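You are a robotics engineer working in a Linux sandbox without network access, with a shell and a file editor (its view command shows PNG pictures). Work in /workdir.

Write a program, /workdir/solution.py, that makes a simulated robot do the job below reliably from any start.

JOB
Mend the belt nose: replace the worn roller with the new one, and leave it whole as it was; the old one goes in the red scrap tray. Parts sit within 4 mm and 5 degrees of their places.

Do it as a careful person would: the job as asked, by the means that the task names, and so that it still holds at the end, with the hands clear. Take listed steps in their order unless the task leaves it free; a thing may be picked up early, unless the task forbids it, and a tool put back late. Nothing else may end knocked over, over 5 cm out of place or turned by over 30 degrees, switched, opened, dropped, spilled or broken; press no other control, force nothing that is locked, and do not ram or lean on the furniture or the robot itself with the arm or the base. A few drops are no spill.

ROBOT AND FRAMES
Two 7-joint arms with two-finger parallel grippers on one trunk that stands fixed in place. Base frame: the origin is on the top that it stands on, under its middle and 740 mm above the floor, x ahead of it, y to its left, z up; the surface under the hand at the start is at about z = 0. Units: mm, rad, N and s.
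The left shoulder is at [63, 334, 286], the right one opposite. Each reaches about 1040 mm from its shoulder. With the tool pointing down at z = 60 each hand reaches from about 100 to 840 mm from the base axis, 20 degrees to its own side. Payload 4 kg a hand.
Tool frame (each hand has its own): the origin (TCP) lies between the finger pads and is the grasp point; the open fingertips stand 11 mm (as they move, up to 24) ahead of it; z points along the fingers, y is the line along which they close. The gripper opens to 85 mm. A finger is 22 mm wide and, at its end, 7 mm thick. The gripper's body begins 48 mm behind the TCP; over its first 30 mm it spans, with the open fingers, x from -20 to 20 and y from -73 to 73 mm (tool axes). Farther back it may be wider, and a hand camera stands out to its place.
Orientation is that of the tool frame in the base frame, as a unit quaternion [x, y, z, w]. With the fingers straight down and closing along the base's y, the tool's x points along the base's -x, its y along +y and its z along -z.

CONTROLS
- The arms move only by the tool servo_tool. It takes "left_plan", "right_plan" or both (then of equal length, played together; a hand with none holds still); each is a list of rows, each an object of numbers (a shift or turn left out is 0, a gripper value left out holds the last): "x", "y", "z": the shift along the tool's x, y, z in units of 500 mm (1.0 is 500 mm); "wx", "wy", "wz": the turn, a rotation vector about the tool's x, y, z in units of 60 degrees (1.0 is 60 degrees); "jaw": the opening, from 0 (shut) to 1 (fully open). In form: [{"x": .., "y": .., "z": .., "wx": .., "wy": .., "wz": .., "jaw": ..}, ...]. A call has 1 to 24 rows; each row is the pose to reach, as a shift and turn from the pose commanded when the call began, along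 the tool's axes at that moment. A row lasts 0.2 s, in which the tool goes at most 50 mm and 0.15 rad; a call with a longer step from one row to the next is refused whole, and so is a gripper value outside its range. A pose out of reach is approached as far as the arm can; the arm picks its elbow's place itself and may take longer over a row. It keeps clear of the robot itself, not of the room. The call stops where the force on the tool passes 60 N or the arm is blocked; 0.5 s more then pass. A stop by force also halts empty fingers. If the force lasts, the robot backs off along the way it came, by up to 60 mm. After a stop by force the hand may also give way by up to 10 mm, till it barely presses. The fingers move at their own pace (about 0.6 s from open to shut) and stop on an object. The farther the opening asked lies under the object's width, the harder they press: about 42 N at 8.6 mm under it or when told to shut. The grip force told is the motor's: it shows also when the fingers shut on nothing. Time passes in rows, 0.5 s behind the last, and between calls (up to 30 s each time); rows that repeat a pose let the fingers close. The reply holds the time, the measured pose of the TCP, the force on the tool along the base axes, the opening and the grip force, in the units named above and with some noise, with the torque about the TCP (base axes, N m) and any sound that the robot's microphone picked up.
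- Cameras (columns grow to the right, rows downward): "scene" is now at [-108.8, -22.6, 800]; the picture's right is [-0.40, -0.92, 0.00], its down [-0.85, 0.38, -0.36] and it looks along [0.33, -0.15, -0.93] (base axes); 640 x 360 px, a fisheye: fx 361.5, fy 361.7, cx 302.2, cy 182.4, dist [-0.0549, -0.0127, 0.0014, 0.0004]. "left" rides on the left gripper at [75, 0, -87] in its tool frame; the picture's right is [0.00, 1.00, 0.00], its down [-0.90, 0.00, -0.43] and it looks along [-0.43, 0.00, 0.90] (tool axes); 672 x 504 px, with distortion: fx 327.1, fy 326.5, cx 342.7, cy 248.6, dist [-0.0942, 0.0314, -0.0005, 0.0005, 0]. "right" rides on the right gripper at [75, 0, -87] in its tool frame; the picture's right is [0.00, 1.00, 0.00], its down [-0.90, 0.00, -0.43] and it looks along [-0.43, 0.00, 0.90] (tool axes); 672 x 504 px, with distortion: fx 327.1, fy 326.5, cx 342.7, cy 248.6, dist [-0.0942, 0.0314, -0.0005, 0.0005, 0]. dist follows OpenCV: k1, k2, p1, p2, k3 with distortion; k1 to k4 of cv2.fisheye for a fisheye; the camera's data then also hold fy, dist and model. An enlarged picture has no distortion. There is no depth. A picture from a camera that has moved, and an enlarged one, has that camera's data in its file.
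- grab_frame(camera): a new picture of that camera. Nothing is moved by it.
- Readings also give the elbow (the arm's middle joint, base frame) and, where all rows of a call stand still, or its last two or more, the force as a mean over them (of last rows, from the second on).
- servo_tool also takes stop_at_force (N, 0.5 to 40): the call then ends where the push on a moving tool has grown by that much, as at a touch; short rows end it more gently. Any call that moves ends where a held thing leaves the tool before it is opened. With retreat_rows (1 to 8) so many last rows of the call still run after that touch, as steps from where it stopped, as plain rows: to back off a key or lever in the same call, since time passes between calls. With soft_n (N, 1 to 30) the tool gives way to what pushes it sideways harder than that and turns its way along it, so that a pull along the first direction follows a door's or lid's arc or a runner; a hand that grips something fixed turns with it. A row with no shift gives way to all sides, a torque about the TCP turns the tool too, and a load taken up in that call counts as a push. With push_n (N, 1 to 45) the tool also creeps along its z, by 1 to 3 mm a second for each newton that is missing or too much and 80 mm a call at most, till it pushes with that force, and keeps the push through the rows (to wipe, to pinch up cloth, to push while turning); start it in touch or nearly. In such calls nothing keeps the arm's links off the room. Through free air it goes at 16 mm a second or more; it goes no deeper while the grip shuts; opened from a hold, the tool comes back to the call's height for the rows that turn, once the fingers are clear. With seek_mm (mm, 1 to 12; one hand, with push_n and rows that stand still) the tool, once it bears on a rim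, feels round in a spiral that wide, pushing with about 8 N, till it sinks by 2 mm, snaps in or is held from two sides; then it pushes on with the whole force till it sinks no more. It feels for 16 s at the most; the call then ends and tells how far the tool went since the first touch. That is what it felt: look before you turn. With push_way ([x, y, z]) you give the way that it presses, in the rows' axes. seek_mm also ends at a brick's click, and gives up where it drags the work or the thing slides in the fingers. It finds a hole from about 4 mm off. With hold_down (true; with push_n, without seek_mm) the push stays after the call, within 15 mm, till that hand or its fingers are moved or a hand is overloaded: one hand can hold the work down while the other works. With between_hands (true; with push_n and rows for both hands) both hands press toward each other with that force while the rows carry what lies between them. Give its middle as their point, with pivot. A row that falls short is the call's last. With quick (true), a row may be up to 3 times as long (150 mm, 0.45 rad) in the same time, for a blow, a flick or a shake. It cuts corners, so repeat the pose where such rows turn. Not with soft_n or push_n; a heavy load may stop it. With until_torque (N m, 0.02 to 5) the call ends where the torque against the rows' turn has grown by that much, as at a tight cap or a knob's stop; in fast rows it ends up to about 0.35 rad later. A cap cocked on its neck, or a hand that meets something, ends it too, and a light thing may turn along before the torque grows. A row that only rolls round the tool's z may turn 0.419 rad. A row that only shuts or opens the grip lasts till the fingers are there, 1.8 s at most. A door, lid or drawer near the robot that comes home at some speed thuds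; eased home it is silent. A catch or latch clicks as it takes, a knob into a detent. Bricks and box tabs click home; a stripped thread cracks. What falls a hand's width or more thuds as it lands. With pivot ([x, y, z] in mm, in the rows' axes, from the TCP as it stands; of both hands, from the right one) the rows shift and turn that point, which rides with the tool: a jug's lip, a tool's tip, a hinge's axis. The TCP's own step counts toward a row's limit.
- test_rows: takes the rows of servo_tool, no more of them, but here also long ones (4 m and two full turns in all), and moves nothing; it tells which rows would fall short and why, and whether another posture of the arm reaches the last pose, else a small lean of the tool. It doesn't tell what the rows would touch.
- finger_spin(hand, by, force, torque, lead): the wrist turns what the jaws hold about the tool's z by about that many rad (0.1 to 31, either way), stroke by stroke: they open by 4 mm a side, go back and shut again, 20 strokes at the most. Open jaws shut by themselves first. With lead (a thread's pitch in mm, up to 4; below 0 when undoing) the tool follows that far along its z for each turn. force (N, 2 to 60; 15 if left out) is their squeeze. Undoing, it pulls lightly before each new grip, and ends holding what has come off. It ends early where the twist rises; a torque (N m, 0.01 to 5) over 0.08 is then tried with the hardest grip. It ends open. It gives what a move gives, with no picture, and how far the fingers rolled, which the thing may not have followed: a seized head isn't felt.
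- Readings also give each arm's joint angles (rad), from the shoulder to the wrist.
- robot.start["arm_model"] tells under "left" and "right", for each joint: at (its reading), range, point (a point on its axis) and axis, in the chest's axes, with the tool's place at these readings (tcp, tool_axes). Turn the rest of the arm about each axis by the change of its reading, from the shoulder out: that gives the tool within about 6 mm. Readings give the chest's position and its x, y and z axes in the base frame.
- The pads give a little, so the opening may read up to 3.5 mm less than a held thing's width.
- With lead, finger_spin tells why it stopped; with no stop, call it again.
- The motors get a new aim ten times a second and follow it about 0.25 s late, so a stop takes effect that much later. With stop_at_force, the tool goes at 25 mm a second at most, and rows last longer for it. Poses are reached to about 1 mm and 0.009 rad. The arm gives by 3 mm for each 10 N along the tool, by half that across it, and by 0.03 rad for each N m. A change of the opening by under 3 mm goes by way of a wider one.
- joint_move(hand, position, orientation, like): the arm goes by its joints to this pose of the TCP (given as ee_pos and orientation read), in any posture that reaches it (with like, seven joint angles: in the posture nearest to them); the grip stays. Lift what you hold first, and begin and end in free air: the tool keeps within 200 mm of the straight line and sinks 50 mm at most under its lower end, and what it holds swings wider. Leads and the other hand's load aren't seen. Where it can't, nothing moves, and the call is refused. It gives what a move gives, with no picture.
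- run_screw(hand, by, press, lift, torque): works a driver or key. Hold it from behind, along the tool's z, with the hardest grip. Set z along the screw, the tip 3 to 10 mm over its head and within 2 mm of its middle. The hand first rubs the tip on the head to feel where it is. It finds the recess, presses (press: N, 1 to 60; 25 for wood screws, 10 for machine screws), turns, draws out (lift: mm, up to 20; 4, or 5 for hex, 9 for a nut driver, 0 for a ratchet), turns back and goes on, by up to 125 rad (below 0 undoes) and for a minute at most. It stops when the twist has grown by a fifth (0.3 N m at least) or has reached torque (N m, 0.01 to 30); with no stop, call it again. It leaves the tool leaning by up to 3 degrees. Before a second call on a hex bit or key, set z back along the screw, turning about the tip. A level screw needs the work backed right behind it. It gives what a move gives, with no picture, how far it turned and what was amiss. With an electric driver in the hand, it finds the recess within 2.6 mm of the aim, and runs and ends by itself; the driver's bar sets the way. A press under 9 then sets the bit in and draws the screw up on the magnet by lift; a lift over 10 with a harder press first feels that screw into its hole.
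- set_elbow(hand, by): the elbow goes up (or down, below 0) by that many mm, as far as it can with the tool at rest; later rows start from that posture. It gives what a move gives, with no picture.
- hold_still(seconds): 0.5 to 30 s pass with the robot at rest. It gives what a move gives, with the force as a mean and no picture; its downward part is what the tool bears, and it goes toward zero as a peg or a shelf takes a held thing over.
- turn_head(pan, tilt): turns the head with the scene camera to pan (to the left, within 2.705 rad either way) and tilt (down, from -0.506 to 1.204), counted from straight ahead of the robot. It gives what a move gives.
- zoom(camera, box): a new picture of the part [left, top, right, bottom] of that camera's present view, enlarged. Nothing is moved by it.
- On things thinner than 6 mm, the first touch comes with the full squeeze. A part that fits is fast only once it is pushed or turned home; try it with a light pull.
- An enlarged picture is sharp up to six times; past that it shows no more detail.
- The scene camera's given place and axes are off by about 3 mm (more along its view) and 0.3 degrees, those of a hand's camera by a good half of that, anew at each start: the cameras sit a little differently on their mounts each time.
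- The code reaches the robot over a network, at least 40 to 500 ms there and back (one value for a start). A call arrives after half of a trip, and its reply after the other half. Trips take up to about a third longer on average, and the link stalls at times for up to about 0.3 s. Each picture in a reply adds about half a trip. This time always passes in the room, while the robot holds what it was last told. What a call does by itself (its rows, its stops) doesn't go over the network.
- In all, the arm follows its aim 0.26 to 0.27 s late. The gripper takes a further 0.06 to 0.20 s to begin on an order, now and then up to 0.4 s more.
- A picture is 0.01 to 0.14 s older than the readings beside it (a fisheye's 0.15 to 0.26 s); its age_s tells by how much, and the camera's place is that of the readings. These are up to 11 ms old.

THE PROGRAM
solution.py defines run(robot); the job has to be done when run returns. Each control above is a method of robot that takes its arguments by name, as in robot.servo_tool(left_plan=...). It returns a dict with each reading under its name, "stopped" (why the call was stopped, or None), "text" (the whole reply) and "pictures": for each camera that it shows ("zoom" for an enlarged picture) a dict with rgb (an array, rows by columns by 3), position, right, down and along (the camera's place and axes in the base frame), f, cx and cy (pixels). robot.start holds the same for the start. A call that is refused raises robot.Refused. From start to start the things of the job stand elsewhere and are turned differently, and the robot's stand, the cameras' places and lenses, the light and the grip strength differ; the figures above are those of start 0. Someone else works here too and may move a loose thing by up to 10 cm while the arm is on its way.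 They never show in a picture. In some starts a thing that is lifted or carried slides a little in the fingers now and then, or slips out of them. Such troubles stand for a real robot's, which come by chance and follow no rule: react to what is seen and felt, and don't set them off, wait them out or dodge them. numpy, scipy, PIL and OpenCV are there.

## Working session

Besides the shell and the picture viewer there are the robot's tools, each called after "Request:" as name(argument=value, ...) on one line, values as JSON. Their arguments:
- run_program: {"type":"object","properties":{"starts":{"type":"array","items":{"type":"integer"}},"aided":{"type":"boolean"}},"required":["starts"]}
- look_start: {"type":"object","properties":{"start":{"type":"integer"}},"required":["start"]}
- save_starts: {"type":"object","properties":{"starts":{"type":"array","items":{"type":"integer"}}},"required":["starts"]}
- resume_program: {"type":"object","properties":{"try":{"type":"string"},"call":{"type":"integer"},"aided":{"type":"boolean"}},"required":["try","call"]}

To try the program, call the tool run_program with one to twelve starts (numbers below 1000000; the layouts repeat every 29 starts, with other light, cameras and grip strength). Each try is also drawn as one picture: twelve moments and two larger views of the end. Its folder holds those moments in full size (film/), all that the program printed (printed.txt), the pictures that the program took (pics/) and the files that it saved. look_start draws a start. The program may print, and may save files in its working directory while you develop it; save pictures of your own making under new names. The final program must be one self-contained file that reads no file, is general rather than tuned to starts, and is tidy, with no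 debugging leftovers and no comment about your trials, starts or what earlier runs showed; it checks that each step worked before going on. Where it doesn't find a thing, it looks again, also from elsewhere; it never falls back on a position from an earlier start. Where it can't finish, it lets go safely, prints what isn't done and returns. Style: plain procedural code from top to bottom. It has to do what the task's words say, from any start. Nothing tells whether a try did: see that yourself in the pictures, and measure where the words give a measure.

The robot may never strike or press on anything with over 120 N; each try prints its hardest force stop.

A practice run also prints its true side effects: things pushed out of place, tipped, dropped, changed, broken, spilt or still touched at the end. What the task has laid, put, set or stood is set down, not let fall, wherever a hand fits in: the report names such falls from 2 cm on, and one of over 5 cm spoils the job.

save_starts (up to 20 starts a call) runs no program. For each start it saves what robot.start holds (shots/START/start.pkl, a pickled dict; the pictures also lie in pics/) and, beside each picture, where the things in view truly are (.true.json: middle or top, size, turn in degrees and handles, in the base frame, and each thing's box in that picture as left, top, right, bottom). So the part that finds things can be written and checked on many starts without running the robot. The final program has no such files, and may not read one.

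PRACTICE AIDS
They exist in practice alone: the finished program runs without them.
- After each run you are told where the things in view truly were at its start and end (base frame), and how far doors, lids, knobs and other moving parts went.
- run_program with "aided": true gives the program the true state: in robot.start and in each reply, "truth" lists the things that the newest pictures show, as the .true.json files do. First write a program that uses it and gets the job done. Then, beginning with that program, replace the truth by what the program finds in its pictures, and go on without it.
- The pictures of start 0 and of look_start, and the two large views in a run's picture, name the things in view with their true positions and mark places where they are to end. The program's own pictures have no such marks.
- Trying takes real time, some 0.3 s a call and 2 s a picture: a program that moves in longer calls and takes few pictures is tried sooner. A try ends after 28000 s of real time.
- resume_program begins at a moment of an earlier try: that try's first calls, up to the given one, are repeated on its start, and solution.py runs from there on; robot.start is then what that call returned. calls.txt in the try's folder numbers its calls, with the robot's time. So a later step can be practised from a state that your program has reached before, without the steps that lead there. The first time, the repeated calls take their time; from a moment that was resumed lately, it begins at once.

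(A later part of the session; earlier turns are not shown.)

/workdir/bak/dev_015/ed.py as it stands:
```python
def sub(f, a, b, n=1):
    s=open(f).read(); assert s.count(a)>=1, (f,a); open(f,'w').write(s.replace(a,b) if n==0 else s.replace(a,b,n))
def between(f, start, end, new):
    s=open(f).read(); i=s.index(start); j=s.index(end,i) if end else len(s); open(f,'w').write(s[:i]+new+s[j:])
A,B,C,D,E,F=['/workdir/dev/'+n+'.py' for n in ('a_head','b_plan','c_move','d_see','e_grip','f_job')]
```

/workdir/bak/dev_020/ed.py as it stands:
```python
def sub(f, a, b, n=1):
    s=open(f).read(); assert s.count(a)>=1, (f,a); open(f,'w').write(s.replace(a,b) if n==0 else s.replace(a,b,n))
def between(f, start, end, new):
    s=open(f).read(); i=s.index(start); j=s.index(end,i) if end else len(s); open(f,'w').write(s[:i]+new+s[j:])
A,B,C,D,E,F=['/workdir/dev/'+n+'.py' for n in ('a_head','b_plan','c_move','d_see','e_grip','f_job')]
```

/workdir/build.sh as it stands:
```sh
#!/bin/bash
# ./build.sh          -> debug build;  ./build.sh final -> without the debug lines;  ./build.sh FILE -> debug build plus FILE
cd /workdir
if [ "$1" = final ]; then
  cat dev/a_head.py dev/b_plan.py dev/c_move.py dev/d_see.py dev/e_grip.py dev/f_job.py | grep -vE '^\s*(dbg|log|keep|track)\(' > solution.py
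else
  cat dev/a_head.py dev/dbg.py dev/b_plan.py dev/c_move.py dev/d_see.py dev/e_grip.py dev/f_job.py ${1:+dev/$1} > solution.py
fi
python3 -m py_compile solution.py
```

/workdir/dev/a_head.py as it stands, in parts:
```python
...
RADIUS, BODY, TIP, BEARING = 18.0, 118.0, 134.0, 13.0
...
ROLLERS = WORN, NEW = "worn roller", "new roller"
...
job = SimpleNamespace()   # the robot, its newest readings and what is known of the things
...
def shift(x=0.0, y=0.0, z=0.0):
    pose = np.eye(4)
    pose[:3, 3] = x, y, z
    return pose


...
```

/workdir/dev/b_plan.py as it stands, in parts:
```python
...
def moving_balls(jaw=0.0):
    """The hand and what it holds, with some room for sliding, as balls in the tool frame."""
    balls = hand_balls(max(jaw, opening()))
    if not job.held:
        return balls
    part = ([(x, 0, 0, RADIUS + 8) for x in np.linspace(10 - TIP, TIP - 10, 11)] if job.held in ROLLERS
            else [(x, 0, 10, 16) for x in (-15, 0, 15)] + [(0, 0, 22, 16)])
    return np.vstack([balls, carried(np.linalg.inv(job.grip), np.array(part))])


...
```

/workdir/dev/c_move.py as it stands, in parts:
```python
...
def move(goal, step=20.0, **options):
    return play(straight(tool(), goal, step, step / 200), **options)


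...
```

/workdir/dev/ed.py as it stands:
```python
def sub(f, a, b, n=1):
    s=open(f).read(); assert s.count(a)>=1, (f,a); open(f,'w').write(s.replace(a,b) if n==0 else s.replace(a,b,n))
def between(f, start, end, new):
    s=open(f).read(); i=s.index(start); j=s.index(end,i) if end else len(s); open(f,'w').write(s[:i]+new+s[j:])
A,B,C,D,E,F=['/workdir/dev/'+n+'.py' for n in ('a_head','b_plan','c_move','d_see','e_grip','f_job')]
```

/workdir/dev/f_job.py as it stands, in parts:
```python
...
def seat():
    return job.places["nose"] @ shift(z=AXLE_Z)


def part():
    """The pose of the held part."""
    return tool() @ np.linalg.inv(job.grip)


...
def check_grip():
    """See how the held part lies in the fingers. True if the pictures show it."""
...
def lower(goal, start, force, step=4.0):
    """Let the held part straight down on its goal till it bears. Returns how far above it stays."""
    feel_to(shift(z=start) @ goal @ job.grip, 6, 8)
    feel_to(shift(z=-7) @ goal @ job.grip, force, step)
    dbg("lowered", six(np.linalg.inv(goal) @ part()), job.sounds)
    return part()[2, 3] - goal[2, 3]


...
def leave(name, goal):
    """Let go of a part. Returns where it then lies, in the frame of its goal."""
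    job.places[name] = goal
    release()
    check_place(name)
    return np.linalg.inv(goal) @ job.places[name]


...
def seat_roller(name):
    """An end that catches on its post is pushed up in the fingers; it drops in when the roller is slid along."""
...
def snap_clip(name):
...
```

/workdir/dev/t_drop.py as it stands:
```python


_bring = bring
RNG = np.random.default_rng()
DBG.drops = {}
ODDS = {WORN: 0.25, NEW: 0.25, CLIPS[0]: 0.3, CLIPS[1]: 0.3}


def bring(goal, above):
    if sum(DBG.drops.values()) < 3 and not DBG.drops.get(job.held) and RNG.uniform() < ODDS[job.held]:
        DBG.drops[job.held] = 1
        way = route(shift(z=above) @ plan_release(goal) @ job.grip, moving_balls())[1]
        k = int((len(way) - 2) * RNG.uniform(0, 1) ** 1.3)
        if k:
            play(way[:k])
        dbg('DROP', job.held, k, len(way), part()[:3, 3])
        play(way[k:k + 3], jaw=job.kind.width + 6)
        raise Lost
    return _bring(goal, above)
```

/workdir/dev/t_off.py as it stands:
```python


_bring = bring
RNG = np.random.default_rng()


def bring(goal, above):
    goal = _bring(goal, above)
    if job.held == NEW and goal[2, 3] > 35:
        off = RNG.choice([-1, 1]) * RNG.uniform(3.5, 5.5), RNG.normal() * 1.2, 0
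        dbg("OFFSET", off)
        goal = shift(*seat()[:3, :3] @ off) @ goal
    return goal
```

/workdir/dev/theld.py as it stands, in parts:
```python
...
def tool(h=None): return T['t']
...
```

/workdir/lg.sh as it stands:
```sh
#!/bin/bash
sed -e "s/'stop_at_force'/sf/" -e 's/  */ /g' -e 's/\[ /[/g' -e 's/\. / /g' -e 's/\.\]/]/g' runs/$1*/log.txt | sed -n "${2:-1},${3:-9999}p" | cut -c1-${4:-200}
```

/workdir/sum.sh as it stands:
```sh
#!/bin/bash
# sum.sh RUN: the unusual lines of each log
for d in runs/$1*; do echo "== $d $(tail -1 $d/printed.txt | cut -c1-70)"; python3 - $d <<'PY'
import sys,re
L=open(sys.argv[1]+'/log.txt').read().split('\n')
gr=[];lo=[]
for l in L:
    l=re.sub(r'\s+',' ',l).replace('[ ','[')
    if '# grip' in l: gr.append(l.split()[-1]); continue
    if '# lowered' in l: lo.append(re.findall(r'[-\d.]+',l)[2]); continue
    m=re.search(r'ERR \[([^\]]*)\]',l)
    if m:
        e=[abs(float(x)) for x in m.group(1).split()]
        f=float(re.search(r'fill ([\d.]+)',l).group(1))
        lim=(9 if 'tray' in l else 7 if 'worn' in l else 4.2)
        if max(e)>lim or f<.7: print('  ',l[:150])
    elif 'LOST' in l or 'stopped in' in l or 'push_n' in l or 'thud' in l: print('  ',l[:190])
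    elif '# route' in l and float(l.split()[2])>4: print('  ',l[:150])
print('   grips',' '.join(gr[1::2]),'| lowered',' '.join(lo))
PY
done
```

Request:
run_program(starts=[203,204,205,206,208,214], aided=true)

```text
start 203: the program ran to its end; ended at 728 s after 361 calls; force stops 0; side effects: none; picture: runs/021_start203/film.png
truly, at the start (base frame, mm): new roller middle [50.0, -178.0, 18.0], turned -124.0 degrees; keeper clip middle [94.0, -214.0, 71.0], turned -45.0 degrees; keeper clip middle [281.0, -401.0, 71.0], turned -45.0 degrees; worn roller middle [187.0, -308.0, 40.0], turned -45.0 degrees; red scrap tray top [393.0, -491.0, 4.0], turned -45.0 degrees; leaflet middle [318.0, -26.0, 133.0], turned -34.0 degrees; scrap tray middle [393.0, -491.0, 15.0], turned -45.0 degrees
truly, at the end (base frame, mm): new roller middle [187.0, -307.0, 40.0], turned 135.0 degrees; keeper clip middle [94.0, -214.0, 71.0], turned -45.0 degrees; keeper clip middle [281.0, -401.0, 71.0], turned -45.0 degrees; worn roller middle [393.0, -491.0, 22.0], turned -134.0 degrees; red scrap tray top [393.0, -491.0, 4.0], turned -45.0 degrees; leaflet middle [318.0, -26.0, 133.0], turned -34.0 degrees; scrap tray middle [393.0, -491.0, 15.0], turned -45.0 degrees
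The belt nose is mended and the worn roller is in the scrap tray.

start 204: the program ran to its end; ended at 274 s after 147 calls; force stops 0; side effects: none; picture: runs/021_start204/film.png
truly, at the start (base frame, mm): new roller middle [189.0, -156.0, 18.0], turned 155.0 degrees; keeper clip middle [94.0, -214.0, 71.0], turned -45.0 degrees; keeper clip middle [281.0, -401.0, 71.0], turned -45.0 degrees; worn roller middle [187.0, -308.0, 40.0], turned -45.0 degrees; red scrap tray top [392.0, -491.0, 4.0], turned -45.0 degrees; leaflet middle [380.0, -68.0, 133.0], turned -45.0 degrees; scrap tray middle [392.0, -491.0, 15.0], turned -45.0 degrees
truly, at the end (base frame, mm): new roller middle [187.0, -307.0, 40.0], turned 135.0 degrees; keeper clip middle [94.0, -214.0, 71.0], turned -45.0 degrees; keeper clip middle [281.0, -401.0, 71.0], turned -45.0 degrees; worn roller middle [394.0, -490.0, 22.0], turned -135.0 degrees; red scrap tray top [392.0, -491.0, 4.0], turned -45.0 degrees; leaflet middle [380.0, -68.0, 133.0], turned -45.0 degrees; scrap tray middle [392.0, -491.0, 15.0], turned -45.0 degrees
The belt nose is mended and the worn roller is in the scrap tray.

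start 205: the program ran to its end; ended at 545 s after 248 calls; force stops 0; side effects: none; picture: runs/021_start205/film.png
truly, at the start (base frame, mm): new roller middle [40.0, -202.0, 18.0], turned -127.0 degrees; keeper clip middle [94.0, -214.0, 71.0], turned -45.0 degrees; keeper clip middle [281.0, -401.0, 71.0], turned -45.0 degrees; worn roller middle [187.0, -308.0, 40.0], turned -45.0 degrees; red scrap tray top [393.0, -491.0, 4.0], turned -45.0 degrees; leaflet middle [357.0, -126.0, 133.0], turned -46.0 degrees; scrap tray middle [393.0, -491.0, 15.0], turned -45.0 degrees
truly, at the end (base frame, mm): new roller middle [186.0, -307.0, 40.0], turned 135.0 degrees; keeper clip middle [94.0, -214.0, 71.0], turned -45.0 degrees; keeper clip middle [281.0, -401.0, 71.0], turned -45.0 degrees; worn roller middle [394.0, -489.0, 22.0], turned -135.0 degrees; red scrap tray top [393.0, -491.0, 4.0], turned -45.0 degrees; leaflet middle [357.0, -126.0, 133.0], turned -46.0 degrees; scrap tray middle [393.0, -491.0, 15.0], turned -45.0 degrees
The belt nose is mended and the worn roller is in the scrap tray.

start 206: the program ran to its end; ended at 331 s after 182 calls; force stops 0; side effects: none; picture: runs/021_start206/film.png
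truly, at the start (base frame, mm): new roller middle [9.0, -188.0, 18.0], turned 43.0 degrees; keeper clip middle [94.0, -214.0, 71.0], turned -45.0 degrees; keeper clip middle [281.0, -401.0, 71.0], turned -45.0 degrees; worn roller middle [187.0, -308.0, 40.0], turned -45.0 degrees; red scrap tray top [393.0, -491.0, 4.0], turned -45.0 degrees; scrap tray middle [393.0, -491.0, 15.0], turned -45.0 degrees; leaflet middle [286.0, -38.0, 133.0], turned -44.0 degrees
truly, at the end (base frame, mm): new roller middle [188.0, -308.0, 40.0], turned -45.0 degrees; keeper clip middle [94.0, -214.0, 71.0], turned -45.0 degrees; keeper clip middle [281.0, -401.0, 71.0], turned -45.0 degrees; worn roller middle [394.0, -491.0, 22.0], turned -134.0 degrees; red scrap tray top [393.0, -491.0, 4.0], turned -45.0 degrees; scrap tray middle [393.0, -491.0, 15.0], turned -45.0 degrees; leaflet middle [286.0, -38.0, 133.0], turned -44.0 degrees
The belt nose is mended and the worn roller is in the scrap tray.

start 208: the program ran to its end; ended at 540 s after 242 calls; force stops 0; side effects: none; picture: runs/021_start208/film.png
truly, at the start (base frame, mm): new roller middle [37.0, -91.0, 30.0], turned -135.0 degrees; keeper clip middle [94.0, -214.0, 71.0], turned -45.0 degrees; keeper clip middle [281.0, -401.0, 71.0], turned -45.0 degrees; worn roller middle [187.0, -308.0, 40.0], turned -45.0 degrees; red scrap tray top [393.0, -491.0, 4.0], turned -45.0 degrees; leaflet middle [460.0, -106.0, 133.0], turned -40.0 degrees; scrap tray middle [393.0, -491.0, 15.0], turned -45.0 degrees
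truly, at the end (base frame, mm): new roller middle [187.0, -308.0, 40.0], turned 135.0 degrees; keeper clip middle [94.0, -214.0, 71.0], turned -45.0 degrees; keeper clip middle [281.0, -401.0, 71.0], turned -45.0 degrees; worn roller middle [393.0, -491.0, 22.0], turned -135.0 degrees; red scrap tray top [393.0, -491.0, 4.0], turned -45.0 degrees; leaflet middle [460.0, -106.0, 133.0], turned -40.0 degrees; scrap tray middle [393.0, -491.0, 15.0], turned -45.0 degrees
The belt nose is mended and the worn roller is in the scrap tray.

start 214: the program ran to its end; ended at 331 s after 148 calls; force stops 0; side effects: none; picture: runs/021_start214/film.png
truly, at the start (base frame, mm): new roller middle [385.0, 477.0, 30.0], turned -45.0 degrees; keeper clip middle [281.0, 401.0, 71.0], turned -135.0 degrees; keeper clip middle [94.0, 214.0, 71.0], turned -135.0 degrees; worn roller middle [187.0, 308.0, 40.0], turned -135.0 degrees; red scrap tray top [253.0, 225.0, 4.0], turned 133.0 degrees; leaflet middle [492.0, 141.0, 133.0], turned -123.0 degrees; scrap tray middle [253.0, 225.0, 15.0], turned 133.0 degrees
truly, at the end (base frame, mm): new roller middle [187.0, 308.0, 40.0], turned -135.0 degrees; keeper clip middle [281.0, 401.0, 71.0], turned -135.0 degrees; keeper clip middle [94.0, 214.0, 71.0], turned -135.0 degrees; worn roller middle [253.0, 223.0, 22.0], turned -137.0 degrees; red scrap tray top [253.0, 225.0, 4.0], turned 133.0 degrees; leaflet middle [492.0, 141.0, 133.0], turned -123.0 degrees; scrap tray middle [253.0, 225.0, 15.0], turned 133.0 degrees
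The belt nose is mended and the worn roller is in the scrap tray.
```

```bash
cd /workdir && for s in 203 204 205 206 208 214; do echo == $s; ./lg.sh 021_start$s 1 999 300 | sed -n '/grip new roller/,$p' | grep -E 'OFFSET|lowered|new roller held|grip new|LOST|DETOUR' | sed -e 's/ all \[[^]]*\]//' -e "s/\['heard.*//" -e 's/np.float64//g' -e 's/\([0-9]\.[0-9]\)[0-9]*/\1/g' | cut -c1-125 | head -42 | awk '/grip new/{if(p)next;p=1;print;next}{p=0;print}' ; done
```

```text
== 203
 # grip new roller direct 36.0 48 at [3.1 0 14.7] dir [-2 0 -10] lean 20.0 4.4
 # 21 fit new roller held sr d [0.5 0.7 -0.7 0 -0.1 -0.2] sup [94 95 95] fill 0.8 ERR [0.9 0.3 -1.4 -0.1] 
 # OFFSET ((4.2), -2.2, 0)
 # lowered [-1.9 -9.7 27 0.2 0.1 -0.5] 
 # 22 fit new roller held sr d [-0.9 0.3 0.5 0.1 -2.8 -0.4] sup [78 90 85] fill 0.9 ERR [-0.3 0.5 -0.9 -0.1] 
 # OFFSET ((3.7), 0.7, 0)
 # lowered [-2.1 -6.2 15.2 0.3 -0.1 -1.1] 
 # lowered [-5.5 -5.2 15 0.1 0.4 -0.8] 
 # lowered [-0.3 -4.8 15.2 -0.1 -0.1 -0.3] 
 # 23 fit new roller held sr d [0.4 0.5 0.2 -0 -2.5 -0.3] sup [87 92 89] fill 0.9 ERR [1 0.5 -1 -0.3] 
 # lowered [-0.3 -0.8 -0.6 -0 0 0 ] 
 # grip new roller direct 36.0 48 at [0 0 7] dir [0 0 -10] lean 0.0 1.9
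 # 26 fit new roller held sr d [-0.5 0.6 -0.7 0 -0.1 0.3] sup [92 91 90] fill 0.8 ERR [-0.1 0.2 -0.7 0.4] 
 # OFFSET ((-5.2), -1.2, 0)
 # lowered [0.1 -6 17.6 0.6 0.1 1.7] 
 # lowered [-3.5 -5 17.1 0.7 0.1 2 ] 
 # lowered [2.2 -3.2 15.8 0.5 -0.2 1.6] 
 # 27 fit new roller held sr d [-0.2 0.7 0.5 0.2 11.8 0.9] sup [79 90 87] fill 0.7 ERR [0.1 0.6 -0.7 3 ] 
 # OFFSET ((4.1), -0.2, 0)
 # lowered [-9.5 -19 44.1 0.3 8.5 0.5] 
 # 28 fit new roller held sr d [-0.4 0 0.4 0 1.3 0.1] sup [77 93 87] fill 0.9 ERR [0 0 0.3 -0.5] 
 # lowered [0.8 0.5 0.6 0.3 0 -0.2] 
 # grip new roller direct 36.0 48 at [-1 0 6.9] dir [1 0 -10] lean 8.0 1.7
 # 31 fit new roller held sr d [0.7 -0.2 -1.3 -0 0.4 -0.2] sup [91 90 90] fill 0.8 ERR [0.2 -0.4 0.2 -0.2] 
 # OFFSET ((-5.3), 0.0, 0)
 # lowered [-0.8 5.9 18.2 -0.3 0 1.2] 
 # lowered [1.5 5.5 18.3 -0.3 0 1.1] 
 # lowered [-2 4 14.9 -0.5 0 1.7] 
 # 32 fit new roller held sr d [-5.3 -0.6 -2.4 0 -11.2 0.8] sup [74 86 84] fill 0.8 ERR [-4.9 0.6 -2.4 1.7] 
 # OFFSET ((-4.4), 1.4, 0)
 # lowered [2 8.6 9 0.1 -0.2 2 ] 
 # lowered [0.6 7.1 8 0.1 -0.9 1.6] 
 # lowered [-5.2 7.7 7.9 0.1 -0.4 1.5] 
 # 33 fit new roller held sr d [4.5 -0.4 1.7 -0.2 -12.4 0.6] sup [91 97 94] fill 0.9 ERR [-0.9 -0.4 0.1 -0.1] 
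 # lowered [0.1 -0.4 0.3 0 0 -0.2] 
 # grip new roller direct 36.0 48 at [1 0 6.9] dir [-1 0 -10] lean 8.0 1.6
 # 36 fit new roller held sr d [-0.7 0.7 -0.9 -0 0.2 -0.1] sup [91 90 90] fill 0.8 ERR [-0.1 0.3 -1.3 -0.3] 
 # OFFSET ((5.3), 0.1, 0)
== 204
 # grip new roller direct 36.0 48 at [6.1 0 13.7] dir [-4 0 -9] lean 23.0 4.2
 # 21 fit new roller held sr d [-0.4 0.7 -0.4 0.1 0.4 0.1] sup [94 94 95] fill 0.9 ERR [-0.8 0.8 -0.5 0.1] 
 # OFFSET ((-5.1), -1.2, 0)
 # lowered [0.4 -3.4 19 0.4 0.4 0.9] 
 # lowered [1.3 0 -0.7 -0.1 -0.6 -0.5] 
 # lowered [-0.5 -0.6 -0.7 -0.1 -0 0 ] 
 # lowered [0.3 0 -0.4 0.2 -0.6 -0.1] 
== 205
 # grip new roller direct 36.0 48 at [6.2 0 16.9] dir [-3 0 -9] lean 28.0 6.2
 # 21 fit new roller held sr d [-1.1 0.7 -0.3 0 0.1 0.2] sup [90 90 91] fill 0.8 ERR [-0.8 0.4 -0.8 0.4] 
 # OFFSET ((-4.8), -0.5, 0)
 # lowered [-0.6 -4.3 18.3 0.5 0.1 0.9] 
 # lowered [-5.2 -3.4 10.1 0.1 0.8 1.3] 
 # lowered [0.6 -3.9 9.6 0 0.3 0.9] 
 # 22 fit new roller held sr d [-0.1 0.8 0.2 0.2 14 0.8] sup [63 85 72] fill 0.8 ERR [-0.8 0.6 -0.4 2 ] 
 # OFFSET ((-3.6), -0.3, 0)
 # lowered [-4.7 -9.4 27 -0.6 5.2 -0.2] 
 # 23 fit new roller held sr d [0.2 0.1 1 -0 2 -0.1] sup [91 92 89] fill 0.9 ERR [-0.2 -0.3 0.7 -0.1] 
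 # lowered [0.6 -0.8 0.8 -0.2 0.2 -0.1] 
 # grip new roller direct 36.0 48 at [1 0 6.9] dir [-1 0 -10] lean 9.0 1.5
 # 26 fit new roller held sr d [-8.9 0.8 -2.6 0.1 -1 -0.2] sup [91 90 90] fill 0.8 ERR [-0.2 0.5 -1.5 -0.5] 
 # OFFSET ((5.3), 0.9, 0)
 # lowered [1.1 -5.3 15.4 0.4 0.2 -1.5] 
 # lowered [-1.8 -5.2 15.2 0.3 0 -1.4] 
 # lowered [3.8 -5.3 15.2 0.4 -0.1 -1.3] 
 # 27 fit new roller held sr d [0.2 0.9 -1.2 0.1 -12.3 -0.7] sup [92 94 93] fill 0.8 ERR [-0.7 0.5 -0.9 -2.8] 
 # OFFSET ((-4.1), -0.3, 0)
 # lowered [10.9 -13 38.4 0 -7.7 0.5] 
 # 28 fit new roller held sr d [1.5 -0.6 -1.2 -0.2 -1.7 0.2] sup [82 93 83] fill 0.9 ERR [0.6 -0.9 -1.2 0.2] 
 # lowered [-0.2 1 -1.4 -0 -0.1 -0.3] 
 # grip new roller direct 36.0 48 at [-1 0 6.9] dir [1 0 -10] lean 8.0 1.6
 # 31 fit new roller held sr d [1.5 -0.6 -1.3 0.1 0.8 -0.1] sup [88 89 88] fill 0.8 ERR [0.8 -0 -0.1 0 ] 
 # OFFSET ((-4.9), -1.1, 0)
 # lowered [-1.1 5.9 17.8 -0.4 0.2 1.3] 
 # lowered [-0.8 -0.1 -0.3 0.2 -0.1 -1.2] 
 # lowered [-0.3 -1.1 -0.9 -0.2 -0.3 -0.2] 
 # lowered [-0.1 -0.7 -0.7 -0.1 -0.3 -0.1] 
== 206
 # grip new roller direct 36.0 48 at [25.2 0 9.7] dir [-5 0 -9] lean 28.0 6.9
 # 21 fit new roller held sr d [0.9 0.3 -0.9 0 -0.4 -0.1] sup [82 82 82] fill 0.9 ERR [0.8 0.2 -1.3 -0 ] 
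 # OFFSET ((4.3), 1.1, 0)
 # lowered [-3.2 0 16.7 -0.1 0.4 0.2] 
 # lowered [-5.8 -0.8 -0.9 -0.3 1.4 0.1] 
 # grip near clip DETOUR 14.0 36 at [-2.7 0 43.5] dir [1 -0 -10] lean 8.0 6.9
 # grip near clip DETOUR 14.0 36 at [-2.7 0 43.5] dir [1 -0 -10] lean 8.0 7.3
 # lowered [0.7 0.4 0.2 0 0.3 -0.1] 
 # lowered [-0.7 0.3 -0.9 -0 -0.1 0.4] 
 # lowered [-0.3 0.7 -0.7 0 -0.1 -0.1] 
== 208
 # grip new roller direct 36.0 48 at [7.9 0 12.7] dir [-5 0 -8] lean 35.0 4.8
 # 21 fit new roller held sr d [1 0.6 -0.2 -0 -0.1 0 ] sup [83 89 85] fill 0.9 ERR [-0.6 0.5 -1.3 -0.1] 
 # OFFSET ((3.9), -1.8, 0)
 # lowered [-0.2 -1.2 17.4 0.1 0.1 -0.6] 
 # lowered [0.7 -0.5 12.3 0.1 -2 0.3] 
 # lowered [5.2 0.5 12.3 0.1 -1.8 0 ] 
 # 22 fit new roller held sr d [0.2 0.6 1.1 0.1 -8.5 -0.3] sup [93 86 92] fill 0.8 ERR [0.3 0.3 -1.3 -0.3] 
 # OFFSET ((4.7), -0.8, 0)
 # lowered [0.5 0.5 35.6 0.4 -0.6 0.1] 
 # 23 fit new roller held sr d [-0.2 -0.1 0.4 0 0.1 -0.1] sup [89 90 89] fill 0.7 ERR [-0.1 -0.7 -0.3 -0 ] 
 # lowered [-0.4 -0.8 0.6 0 -0.1 -0.2] 
 # grip new roller direct 36.0 48 at [0 0 7] dir [0 0 -10] lean 0.0 2.4
 # 26 fit new roller held sr d [0.5 -0.7 -0 0 0.7 -0.4] sup [80 88 85] fill 0.8 ERR [0.4 -1.1 -0.1 -0.6] 
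 # OFFSET ((-4.1), -1.5, 0)
 # lowered [-1.2 14.8 27.8 -0.1 0.2 0.7] 
 # 27 fit new roller held sr d [0.1 -0.9 0.1 0 -2.6 0.4] sup [90 90 88] fill 0.8 ERR [0.7 -0.7 0.5 0.4] 
 # OFFSET ((4.7), -0.8, 0)
 # lowered [-1 5 14.8 -0.4 0.4 -2.3] 
 # lowered [1.9 5.1 14.7 -0.6 0.4 -2.4] 
 # lowered [-3.8 5.1 14.4 -0.5 0.3 -2.7] 
 # 28 fit new roller held sr d [-1.2 -0.5 0.3 -0.1 9.8 -0.8] sup [86 90 88] fill 0.9 ERR [-0.2 -0.5 0.7 0.1] 
 # lowered [-1.1 0.1 0.8 -0.1 0 -0 ] 
 # grip new roller direct 36.0 48 at [1 0 6.9] dir [-1 0 -10] lean 8.0 1.6
 # 31 fit new roller held sr d [-0.8 1.1 -0.1 0.1 0.2 -0.1] sup [90 90 90] fill 0.8 ERR [-0.1 1.1 -0.3 -0.4] 
 # OFFSET ((-3.5), -1.2, 0)
 # lowered [-1.1 -7.3 17.6 0.2 0.1 2.2] 
 # lowered [0.5 -0 -0.2 -0.4 -0.3 -0.5] 
 # lowered [-0.2 0.1 -0.4 -0.1 0 0.2] 
 # lowered [0.2 0.2 -0.9 -0.3 -0.5 -0.3] 
== 214
 # grip new roller direct 36.0 48 at [0.4 0 3 ] dir [-1 0 -10] lean 8.0 1.0
 # 21 fit new roller held sl d [-8.2 -0.2 -2 -0.1 -0.2 -0.1] sup [93 94 95] fill 0.7 ERR [-1.5 0.5 -0.6 0 ] 
 # OFFSET ((-4.3), -0.5, 0)
 # lowered [-0.6 4.7 17.8 0.1 0.1 -0.8] 
 # lowered [0.8 1.1 -0.9 0.1 -0.3 0.6] 
 # lowered [0.3 -1 -0.8 -0.1 0.3 0.3] 
 # lowered [-0.2 -0.6 -0.7 -0.3 -0.1 -0.2] 
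```

```bash
cd /workdir && cat > /tmp/e.py <<'EOF'
exec(open('/workdir/dev/ed.py').read())
between(F,'def seat_roller(','def snap_clip(','''def seat_roller(name):
    """An end that catches on its post is pushed up in the fingers; it drops in when the roller is slid downhill."""
    goal = bring(seat(), 55)
    level, height = job.grip, lower(goal, 40, 10, 3)
    for _ in range(2):
        if height > 3 and check_grip():
            downhill = -np.sign(part()[2, 0]) * part()[:3, 0] * [1, 1, 0]
            goal, job.grip = shift(*3.5 * downhill) @ goal, level
            height = lower(goal, height + 1, 10, 3)
    if height > 3:
        move(shift(z=45) @ tool())
        check_grip()
        return False
    return (np.abs(leave(name, seat())[:3, 3]) < 5).all()


''')
EOF
python3 /tmp/e.py; sed -i 's/RNG.normal() \* 1.2/RNG.normal() * 0.8/' dev/t_off.py; ./build.sh t_off.py
```

```text
(no output)
```

Request:
run_program(starts=[203,205,207,208,209,210], aided=true)

```text
start 203: the program ran to its end; ended at 281 s after 151 calls; force stops 0; side effects: none; picture: runs/022_start203/film.png
truly, at the start (base frame, mm): new roller middle [50.0, -178.0, 18.0], turned -124.0 degrees; keeper clip middle [94.0, -214.0, 71.0], turned -45.0 degrees; keeper clip middle [281.0, -401.0, 71.0], turned -45.0 degrees; worn roller middle [187.0, -308.0, 40.0], turned -45.0 degrees; red scrap tray top [393.0, -491.0, 4.0], turned -45.0 degrees; leaflet middle [318.0, -26.0, 133.0], turned -34.0 degrees; scrap tray middle [393.0, -491.0, 15.0], turned -45.0 degrees
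truly, at the end (base frame, mm): new roller middle [187.0, -307.0, 40.0], turned 135.0 degrees; keeper clip middle [94.0, -214.0, 71.0], turned -45.0 degrees; keeper clip middle [281.0, -401.0, 71.0], turned -45.0 degrees; worn roller middle [392.0, -490.0, 22.0], turned -135.0 degrees; red scrap tray top [393.0, -491.0, 4.0], turned -45.0 degrees; leaflet middle [318.0, -26.0, 133.0], turned -34.0 degrees; scrap tray middle [393.0, -491.0, 15.0], turned -45.0 degrees
The belt nose is mended and the worn roller is in the scrap tray.

start 205: the program ran to its end; ended at 330 s after 157 calls; force stops 0; side effects: none; picture: runs/022_start205/film.png
truly, at the start (base frame, mm): new roller middle [40.0, -202.0, 18.0], turned -127.0 degrees; keeper clip middle [94.0, -214.0, 71.0], turned -45.0 degrees; keeper clip middle [281.0, -401.0, 71.0], turned -45.0 degrees; worn roller middle [187.0, -308.0, 40.0], turned -45.0 degrees; red scrap tray top [393.0, -491.0, 4.0], turned -45.0 degrees; leaflet middle [357.0, -126.0, 133.0], turned -46.0 degrees; scrap tray middle [393.0, -491.0, 15.0], turned -45.0 degrees
truly, at the end (base frame, mm): new roller middle [188.0, -309.0, 40.0], turned 135.0 degrees; keeper clip middle [94.0, -214.0, 71.0], turned -45.0 degrees; keeper clip middle [281.0, -401.0, 71.0], turned -45.0 degrees; worn roller middle [394.0, -490.0, 22.0], turned -135.0 degrees; red scrap tray top [393.0, -491.0, 4.0], turned -45.0 degrees; leaflet middle [357.0, -126.0, 133.0], turned -46.0 degrees; scrap tray middle [393.0, -491.0, 15.0], turned -45.0 degrees
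The belt nose is mended and the worn roller is in the scrap tray.

start 207: the program ran to its end; ended at 362 s after 175 calls; force stops 0; side effects: none; picture: runs/022_start207/film.png
truly, at the start (base frame, mm): new roller middle [18.0, -110.0, 30.0], turned 45.0 degrees; keeper clip middle [94.0, -214.0, 71.0], turned -45.0 degrees; keeper clip middle [281.0, -401.0, 71.0], turned -45.0 degrees; worn roller middle [187.0, -308.0, 40.0], turned -45.0 degrees; red scrap tray top [393.0, -491.0, 4.0], turned -45.0 degrees; scrap tray middle [393.0, -491.0, 15.0], turned -45.0 degrees; leaflet middle [428.0, -66.0, 133.0], turned -50.0 degrees
truly, at the end (base frame, mm): new roller middle [187.0, -307.0, 40.0], turned -45.0 degrees; keeper clip middle [94.0, -214.0, 71.0], turned -45.0 degrees; keeper clip middle [281.0, -401.0, 71.0], turned -45.0 degrees; worn roller middle [394.0, -489.0, 22.0], turned -135.0 degrees; red scrap tray top [393.0, -491.0, 4.0], turned -45.0 degrees; scrap tray middle [393.0, -491.0, 15.0], turned -45.0 degrees; leaflet middle [428.0, -66.0, 133.0], turned -50.0 degrees
The belt nose is mended and the worn roller is in the scrap tray.

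start 208: the program ran to its end; ended at 330 s after 153 calls; force stops 0; side effects: none; picture: runs/022_start208/film.png
truly, at the start (base frame, mm): new roller middle [37.0, -91.0, 30.0], turned -135.0 degrees; keeper clip middle [94.0, -214.0, 71.0], turned -45.0 degrees; keeper clip middle [281.0, -401.0, 71.0], turned -45.0 degrees; worn roller middle [187.0, -308.0, 40.0], turned -45.0 degrees; red scrap tray top [393.0, -491.0, 4.0], turned -45.0 degrees; leaflet middle [460.0, -106.0, 133.0], turned -40.0 degrees; scrap tray middle [393.0, -491.0, 15.0], turned -45.0 degrees
truly, at the end (base frame, mm): new roller middle [188.0, -308.0, 40.0], turned -45.0 degrees; keeper clip middle [94.0, -214.0, 71.0], turned -45.0 degrees; keeper clip middle [281.0, -401.0, 71.0], turned -45.0 degrees; worn roller middle [392.0, -490.0, 22.0], turned -135.0 degrees; red scrap tray top [393.0, -491.0, 4.0], turned -45.0 degrees; leaflet middle [460.0, -106.0, 133.0], turned -40.0 degrees; scrap tray middle [393.0, -491.0, 15.0], turned -45.0 degrees
The belt nose is mended and the worn roller is in the scrap tray.

start 209: the program ran to its end; ended at 316 s after 176 calls; force stops 0; side effects: none; picture: runs/022_start209/film.png
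truly, at the start (base frame, mm): new roller middle [66.0, -167.0, 18.0], turned -146.0 degrees; keeper clip middle [94.0, -214.0, 71.0], turned -45.0 degrees; keeper clip middle [281.0, -401.0, 71.0], turned -45.0 degrees; worn roller middle [187.0, -308.0, 40.0], turned -45.0 degrees; red scrap tray top [393.0, -491.0, 4.0], turned -45.0 degrees; leaflet middle [428.0, -96.0, 133.0], turned -41.0 degrees; scrap tray middle [393.0, -491.0, 15.0], turned -45.0 degrees
truly, at the end (base frame, mm): new roller middle [188.0, -308.0, 40.0], turned 135.0 degrees; keeper clip middle [94.0, -214.0, 71.0], turned -45.0 degrees; keeper clip middle [281.0, -401.0, 71.0], turned -45.0 degrees; worn roller middle [393.0, -490.0, 22.0], turned -135.0 degrees; red scrap tray top [393.0, -491.0, 4.0], turned -45.0 degrees; leaflet middle [428.0, -96.0, 133.0], turned -41.0 degrees; scrap tray middle [393.0, -491.0, 15.0], turned -45.0 degrees
The belt nose is mended and the worn roller is in the scrap tray.

start 210: the program ran to its end; ended at 288 s after 164 calls; force stops 0; side effects: none; picture: runs/022_start210/film.png
truly, at the start (base frame, mm): new roller middle [18.0, -110.0, 30.0], turned 45.0 degrees; keeper clip middle [94.0, -214.0, 71.0], turned -45.0 degrees; keeper clip middle [281.0, -401.0, 71.0], turned -45.0 degrees; worn roller middle [187.0, -308.0, 40.0], turned -45.0 degrees; red scrap tray top [393.0, -491.0, 4.0], turned -45.0 degrees; leaflet middle [435.0, -70.0, 133.0], turned -39.0 degrees; scrap tray middle [393.0, -491.0, 15.0], turned -45.0 degrees
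truly, at the end (base frame, mm): new roller middle [188.0, -308.0, 40.0], turned -45.0 degrees; keeper clip middle [94.0, -214.0, 71.0], turned -45.0 degrees; keeper clip middle [281.0, -401.0, 71.0], turned -45.0 degrees; worn roller middle [394.0, -490.0, 22.0], turned -135.0 degrees; red scrap tray top [393.0, -491.0, 4.0], turned -45.0 degrees; leaflet middle [435.0, -70.0, 133.0], turned -39.0 degrees; scrap tray middle [393.0, -491.0, 15.0], turned -45.0 degrees
The belt nose is mended and the worn roller is in the scrap tray.
```

```bash
cd /workdir && for s in runs/022*; do echo == $s; ./lg.sh ${s#runs/} 1 999 300 | sed -n '/grip new roller/,$p' | grep -E 'OFFSET|lowered|new roller held|grip new|LOST|DETOUR' | sed -e 's/ all \[[^]]*\]//' -e "s/\['heard.*//" -e 's/np.float64//g' -e 's/\([0-9]\.[0-9]\)[0-9]*/\1/g' | cut -c1-125 | head -n -2 | head -22 | grep -v 'grip new' ; done
```

```text
== runs/022_start203
 # 21 fit new roller held sr d [0.1 0.7 -0.5 0.1 -0.1 0.1] sup [94 92 94] fill 0.8 ERR [0.5 -0.4 -1.2 0.2] 
 # OFFSET ((-4.1), 0.8, 0)
 # lowered [-0.6 -5.5 18.1 0.4 0.4 1 ] 
 # 22 fit new roller held sr d [-0.6 0.3 0.5 0.2 7.5 0.5] sup [94 90 91] fill 0.8 ERR [0.4 0.5 -0.7 1 ] 
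 # lowered [0.2 -1.2 -1.1 -0.6 -0.3 -0.8] 
== runs/022_start205
 # 21 fit new roller held sr d [-0.6 0.6 0.2 0.1 0.4 -0.1] sup [91 91 91] fill 0.8 ERR [-0.8 0.6 -0.8 -0.1] 
 # OFFSET ((4.7), -0.5, 0)
 # lowered [-1.9 -4.6 15.5 0.1 0.3 -1 ] 
 # 22 fit new roller held sr d [-0.9 0.5 1.4 0.2 -8.1 -0.8] sup [75 94 82] fill 0.8 ERR [-0.9 0.6 -0.6 -0.7] 
 # lowered [0.3 -0.5 -2.2 -0.2 -0.1 0.7] 
== runs/022_start207
 # LOST new roller
 # 23 fit new roller held sr d [2.3 -1.1 1.7 -0 0.4 -0.1] sup [86 90 87] fill 0.8 ERR [-0.1 -1.3 -0.6 -0 ] 
 # OFFSET ((-4.5), 1.0, 0)
 # lowered [-0.7 7.4 17.5 -0.4 -0.2 1.4] 
 # 24 fit new roller held sr d [-0.2 -0.9 0.3 -0.1 -7.7 0.8] sup [95 92 92] fill 0.8 ERR [1 -0.8 -0.2 2 ] 
 # lowered [-0.6 2 -1.2 0.5 -0.5 -0.6] 
== runs/022_start208
 # 21 fit new roller held sr d [0.4 0.8 -0.4 -0 -0.3 0.2] sup [91 93 92] fill 0.9 ERR [-0.3 0.9 -1.1 -0.4] 
 # OFFSET ((3.8), 0.0, 0)
 # lowered [0.1 -1.5 16.6 -0.2 -0.2 -0.3] 
 # 22 fit new roller held sr d [-0.6 0.5 1.3 0 -8 0 ] sup [79 87 79] fill 0.8 ERR [0 0.7 -1 -0.2] 
 # lowered [0.5 -0.5 -0.9 -0.2 0.5 -0.1] 
== runs/022_start209
 # 23 fit new roller held sr d [-0.1 0 -0.3 -0 0.2 -0.1] sup [87 88 89] fill 0.9 ERR [-0.5 -0.3 -1.1 -0.2] 
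 # OFFSET ((-4.8), 0.2, 0)
 # lowered [0 -1 15.6 0.1 0 0.2] 
 # 24 fit new roller held sr d [0 -0.3 2.9 -0 8.3 0 ] sup [97 93 95] fill 0.9 ERR [-0.2 0.1 -0.5 -0.2] 
 # lowered [0.8 -0.8 13.3 0.2 -0.8 -0.2] 
 # 25 fit new roller held sr d [0.1 -0.3 1.9 -0 6.2 0 ] sup [90 89 87] fill 0.9 ERR [-0.1 -0 -0.8 -0.4] 
 # lowered [-1 -0.1 -1.3 -0.2 0.1 -0 ] 
== runs/022_start210
 # 21 fit new roller held sr d [-1.4 0.7 0.3 0 -0.1 0.2] sup [96 96 97] fill 0.8 ERR [-0.8 -0.3 -0.7 0.1] 
 # OFFSET ((-5.2), -1.3, 0)
 # lowered [-0.1 -2.2 19.2 0.2 -0.2 0.6] 
 # 22 fit new roller held sr d [0.1 0.6 -0.4 0 8.3 0.6] sup [93 93 93] fill 0.8 ERR [-0.3 0.3 -1.3 1.3] 
 # lowered [1.2 -2 16.9 0.4 -0.3 0.8] 
 # 23 fit new roller held sr d [-0.1 0.7 -0.5 0.1 6.4 0.5] sup [91 92 92] fill 0.8 ERR [-0.6 0.8 -0.7 0.6] 
 # lowered [-0.9 0.6 -0.4 -0.2 0.2 -0.3] 
```

```bash
cd /workdir && cat > /tmp/e.py <<'EOF'
exec(open('/workdir/dev/ed.py').read())
sub(B,"[(x, 0, 0, RADIUS + 8) for x in np.linspace(10 - TIP, TIP - 10, 11)] if job.held in ROLLERS\n            else","[(x, 0, -2 - abs(x) / 20, RADIUS + 8) for x in np.linspace(10 - TIP, TIP - 10, 11)]\n            if job.held in ROLLERS else")
EOF
python3 /tmp/e.py; ./build.sh t_drop.py; sed -i -e "s/# route \[0-2\]\\\\\./# route [0-9.]+ (0|0.[0-9]*)\$/" ev.sh; cat ev.sh; sed -i 's/float(l.split()\[2\])>4/float(l.split()[3])>1.5/' sum.sh
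```

```text
#!/bin/bash
# ev.sh RUN: planning-level events from the first trouble on
./lg.sh $1 1 999 400 | sed -n '/DROP\|LOST/,$p' | grep -vE '# route [0-9.]+ (0|0.[0-9]*)$|# spot|# peak' | sed -e 's/ all \[[^]]*\]//' -e 's/array//g' -e 's/ERR \[[^]]*\]//' -e 's/ F \[[^]]*\] w / w/' | grep -E '#|TOUCH|stopped|\[(keep|worn|new|scra|leaf)|e=[1-9][0-9]' | sed -n "${2:-1},${3:-999}p" | cut -c1-${4:-165}
```

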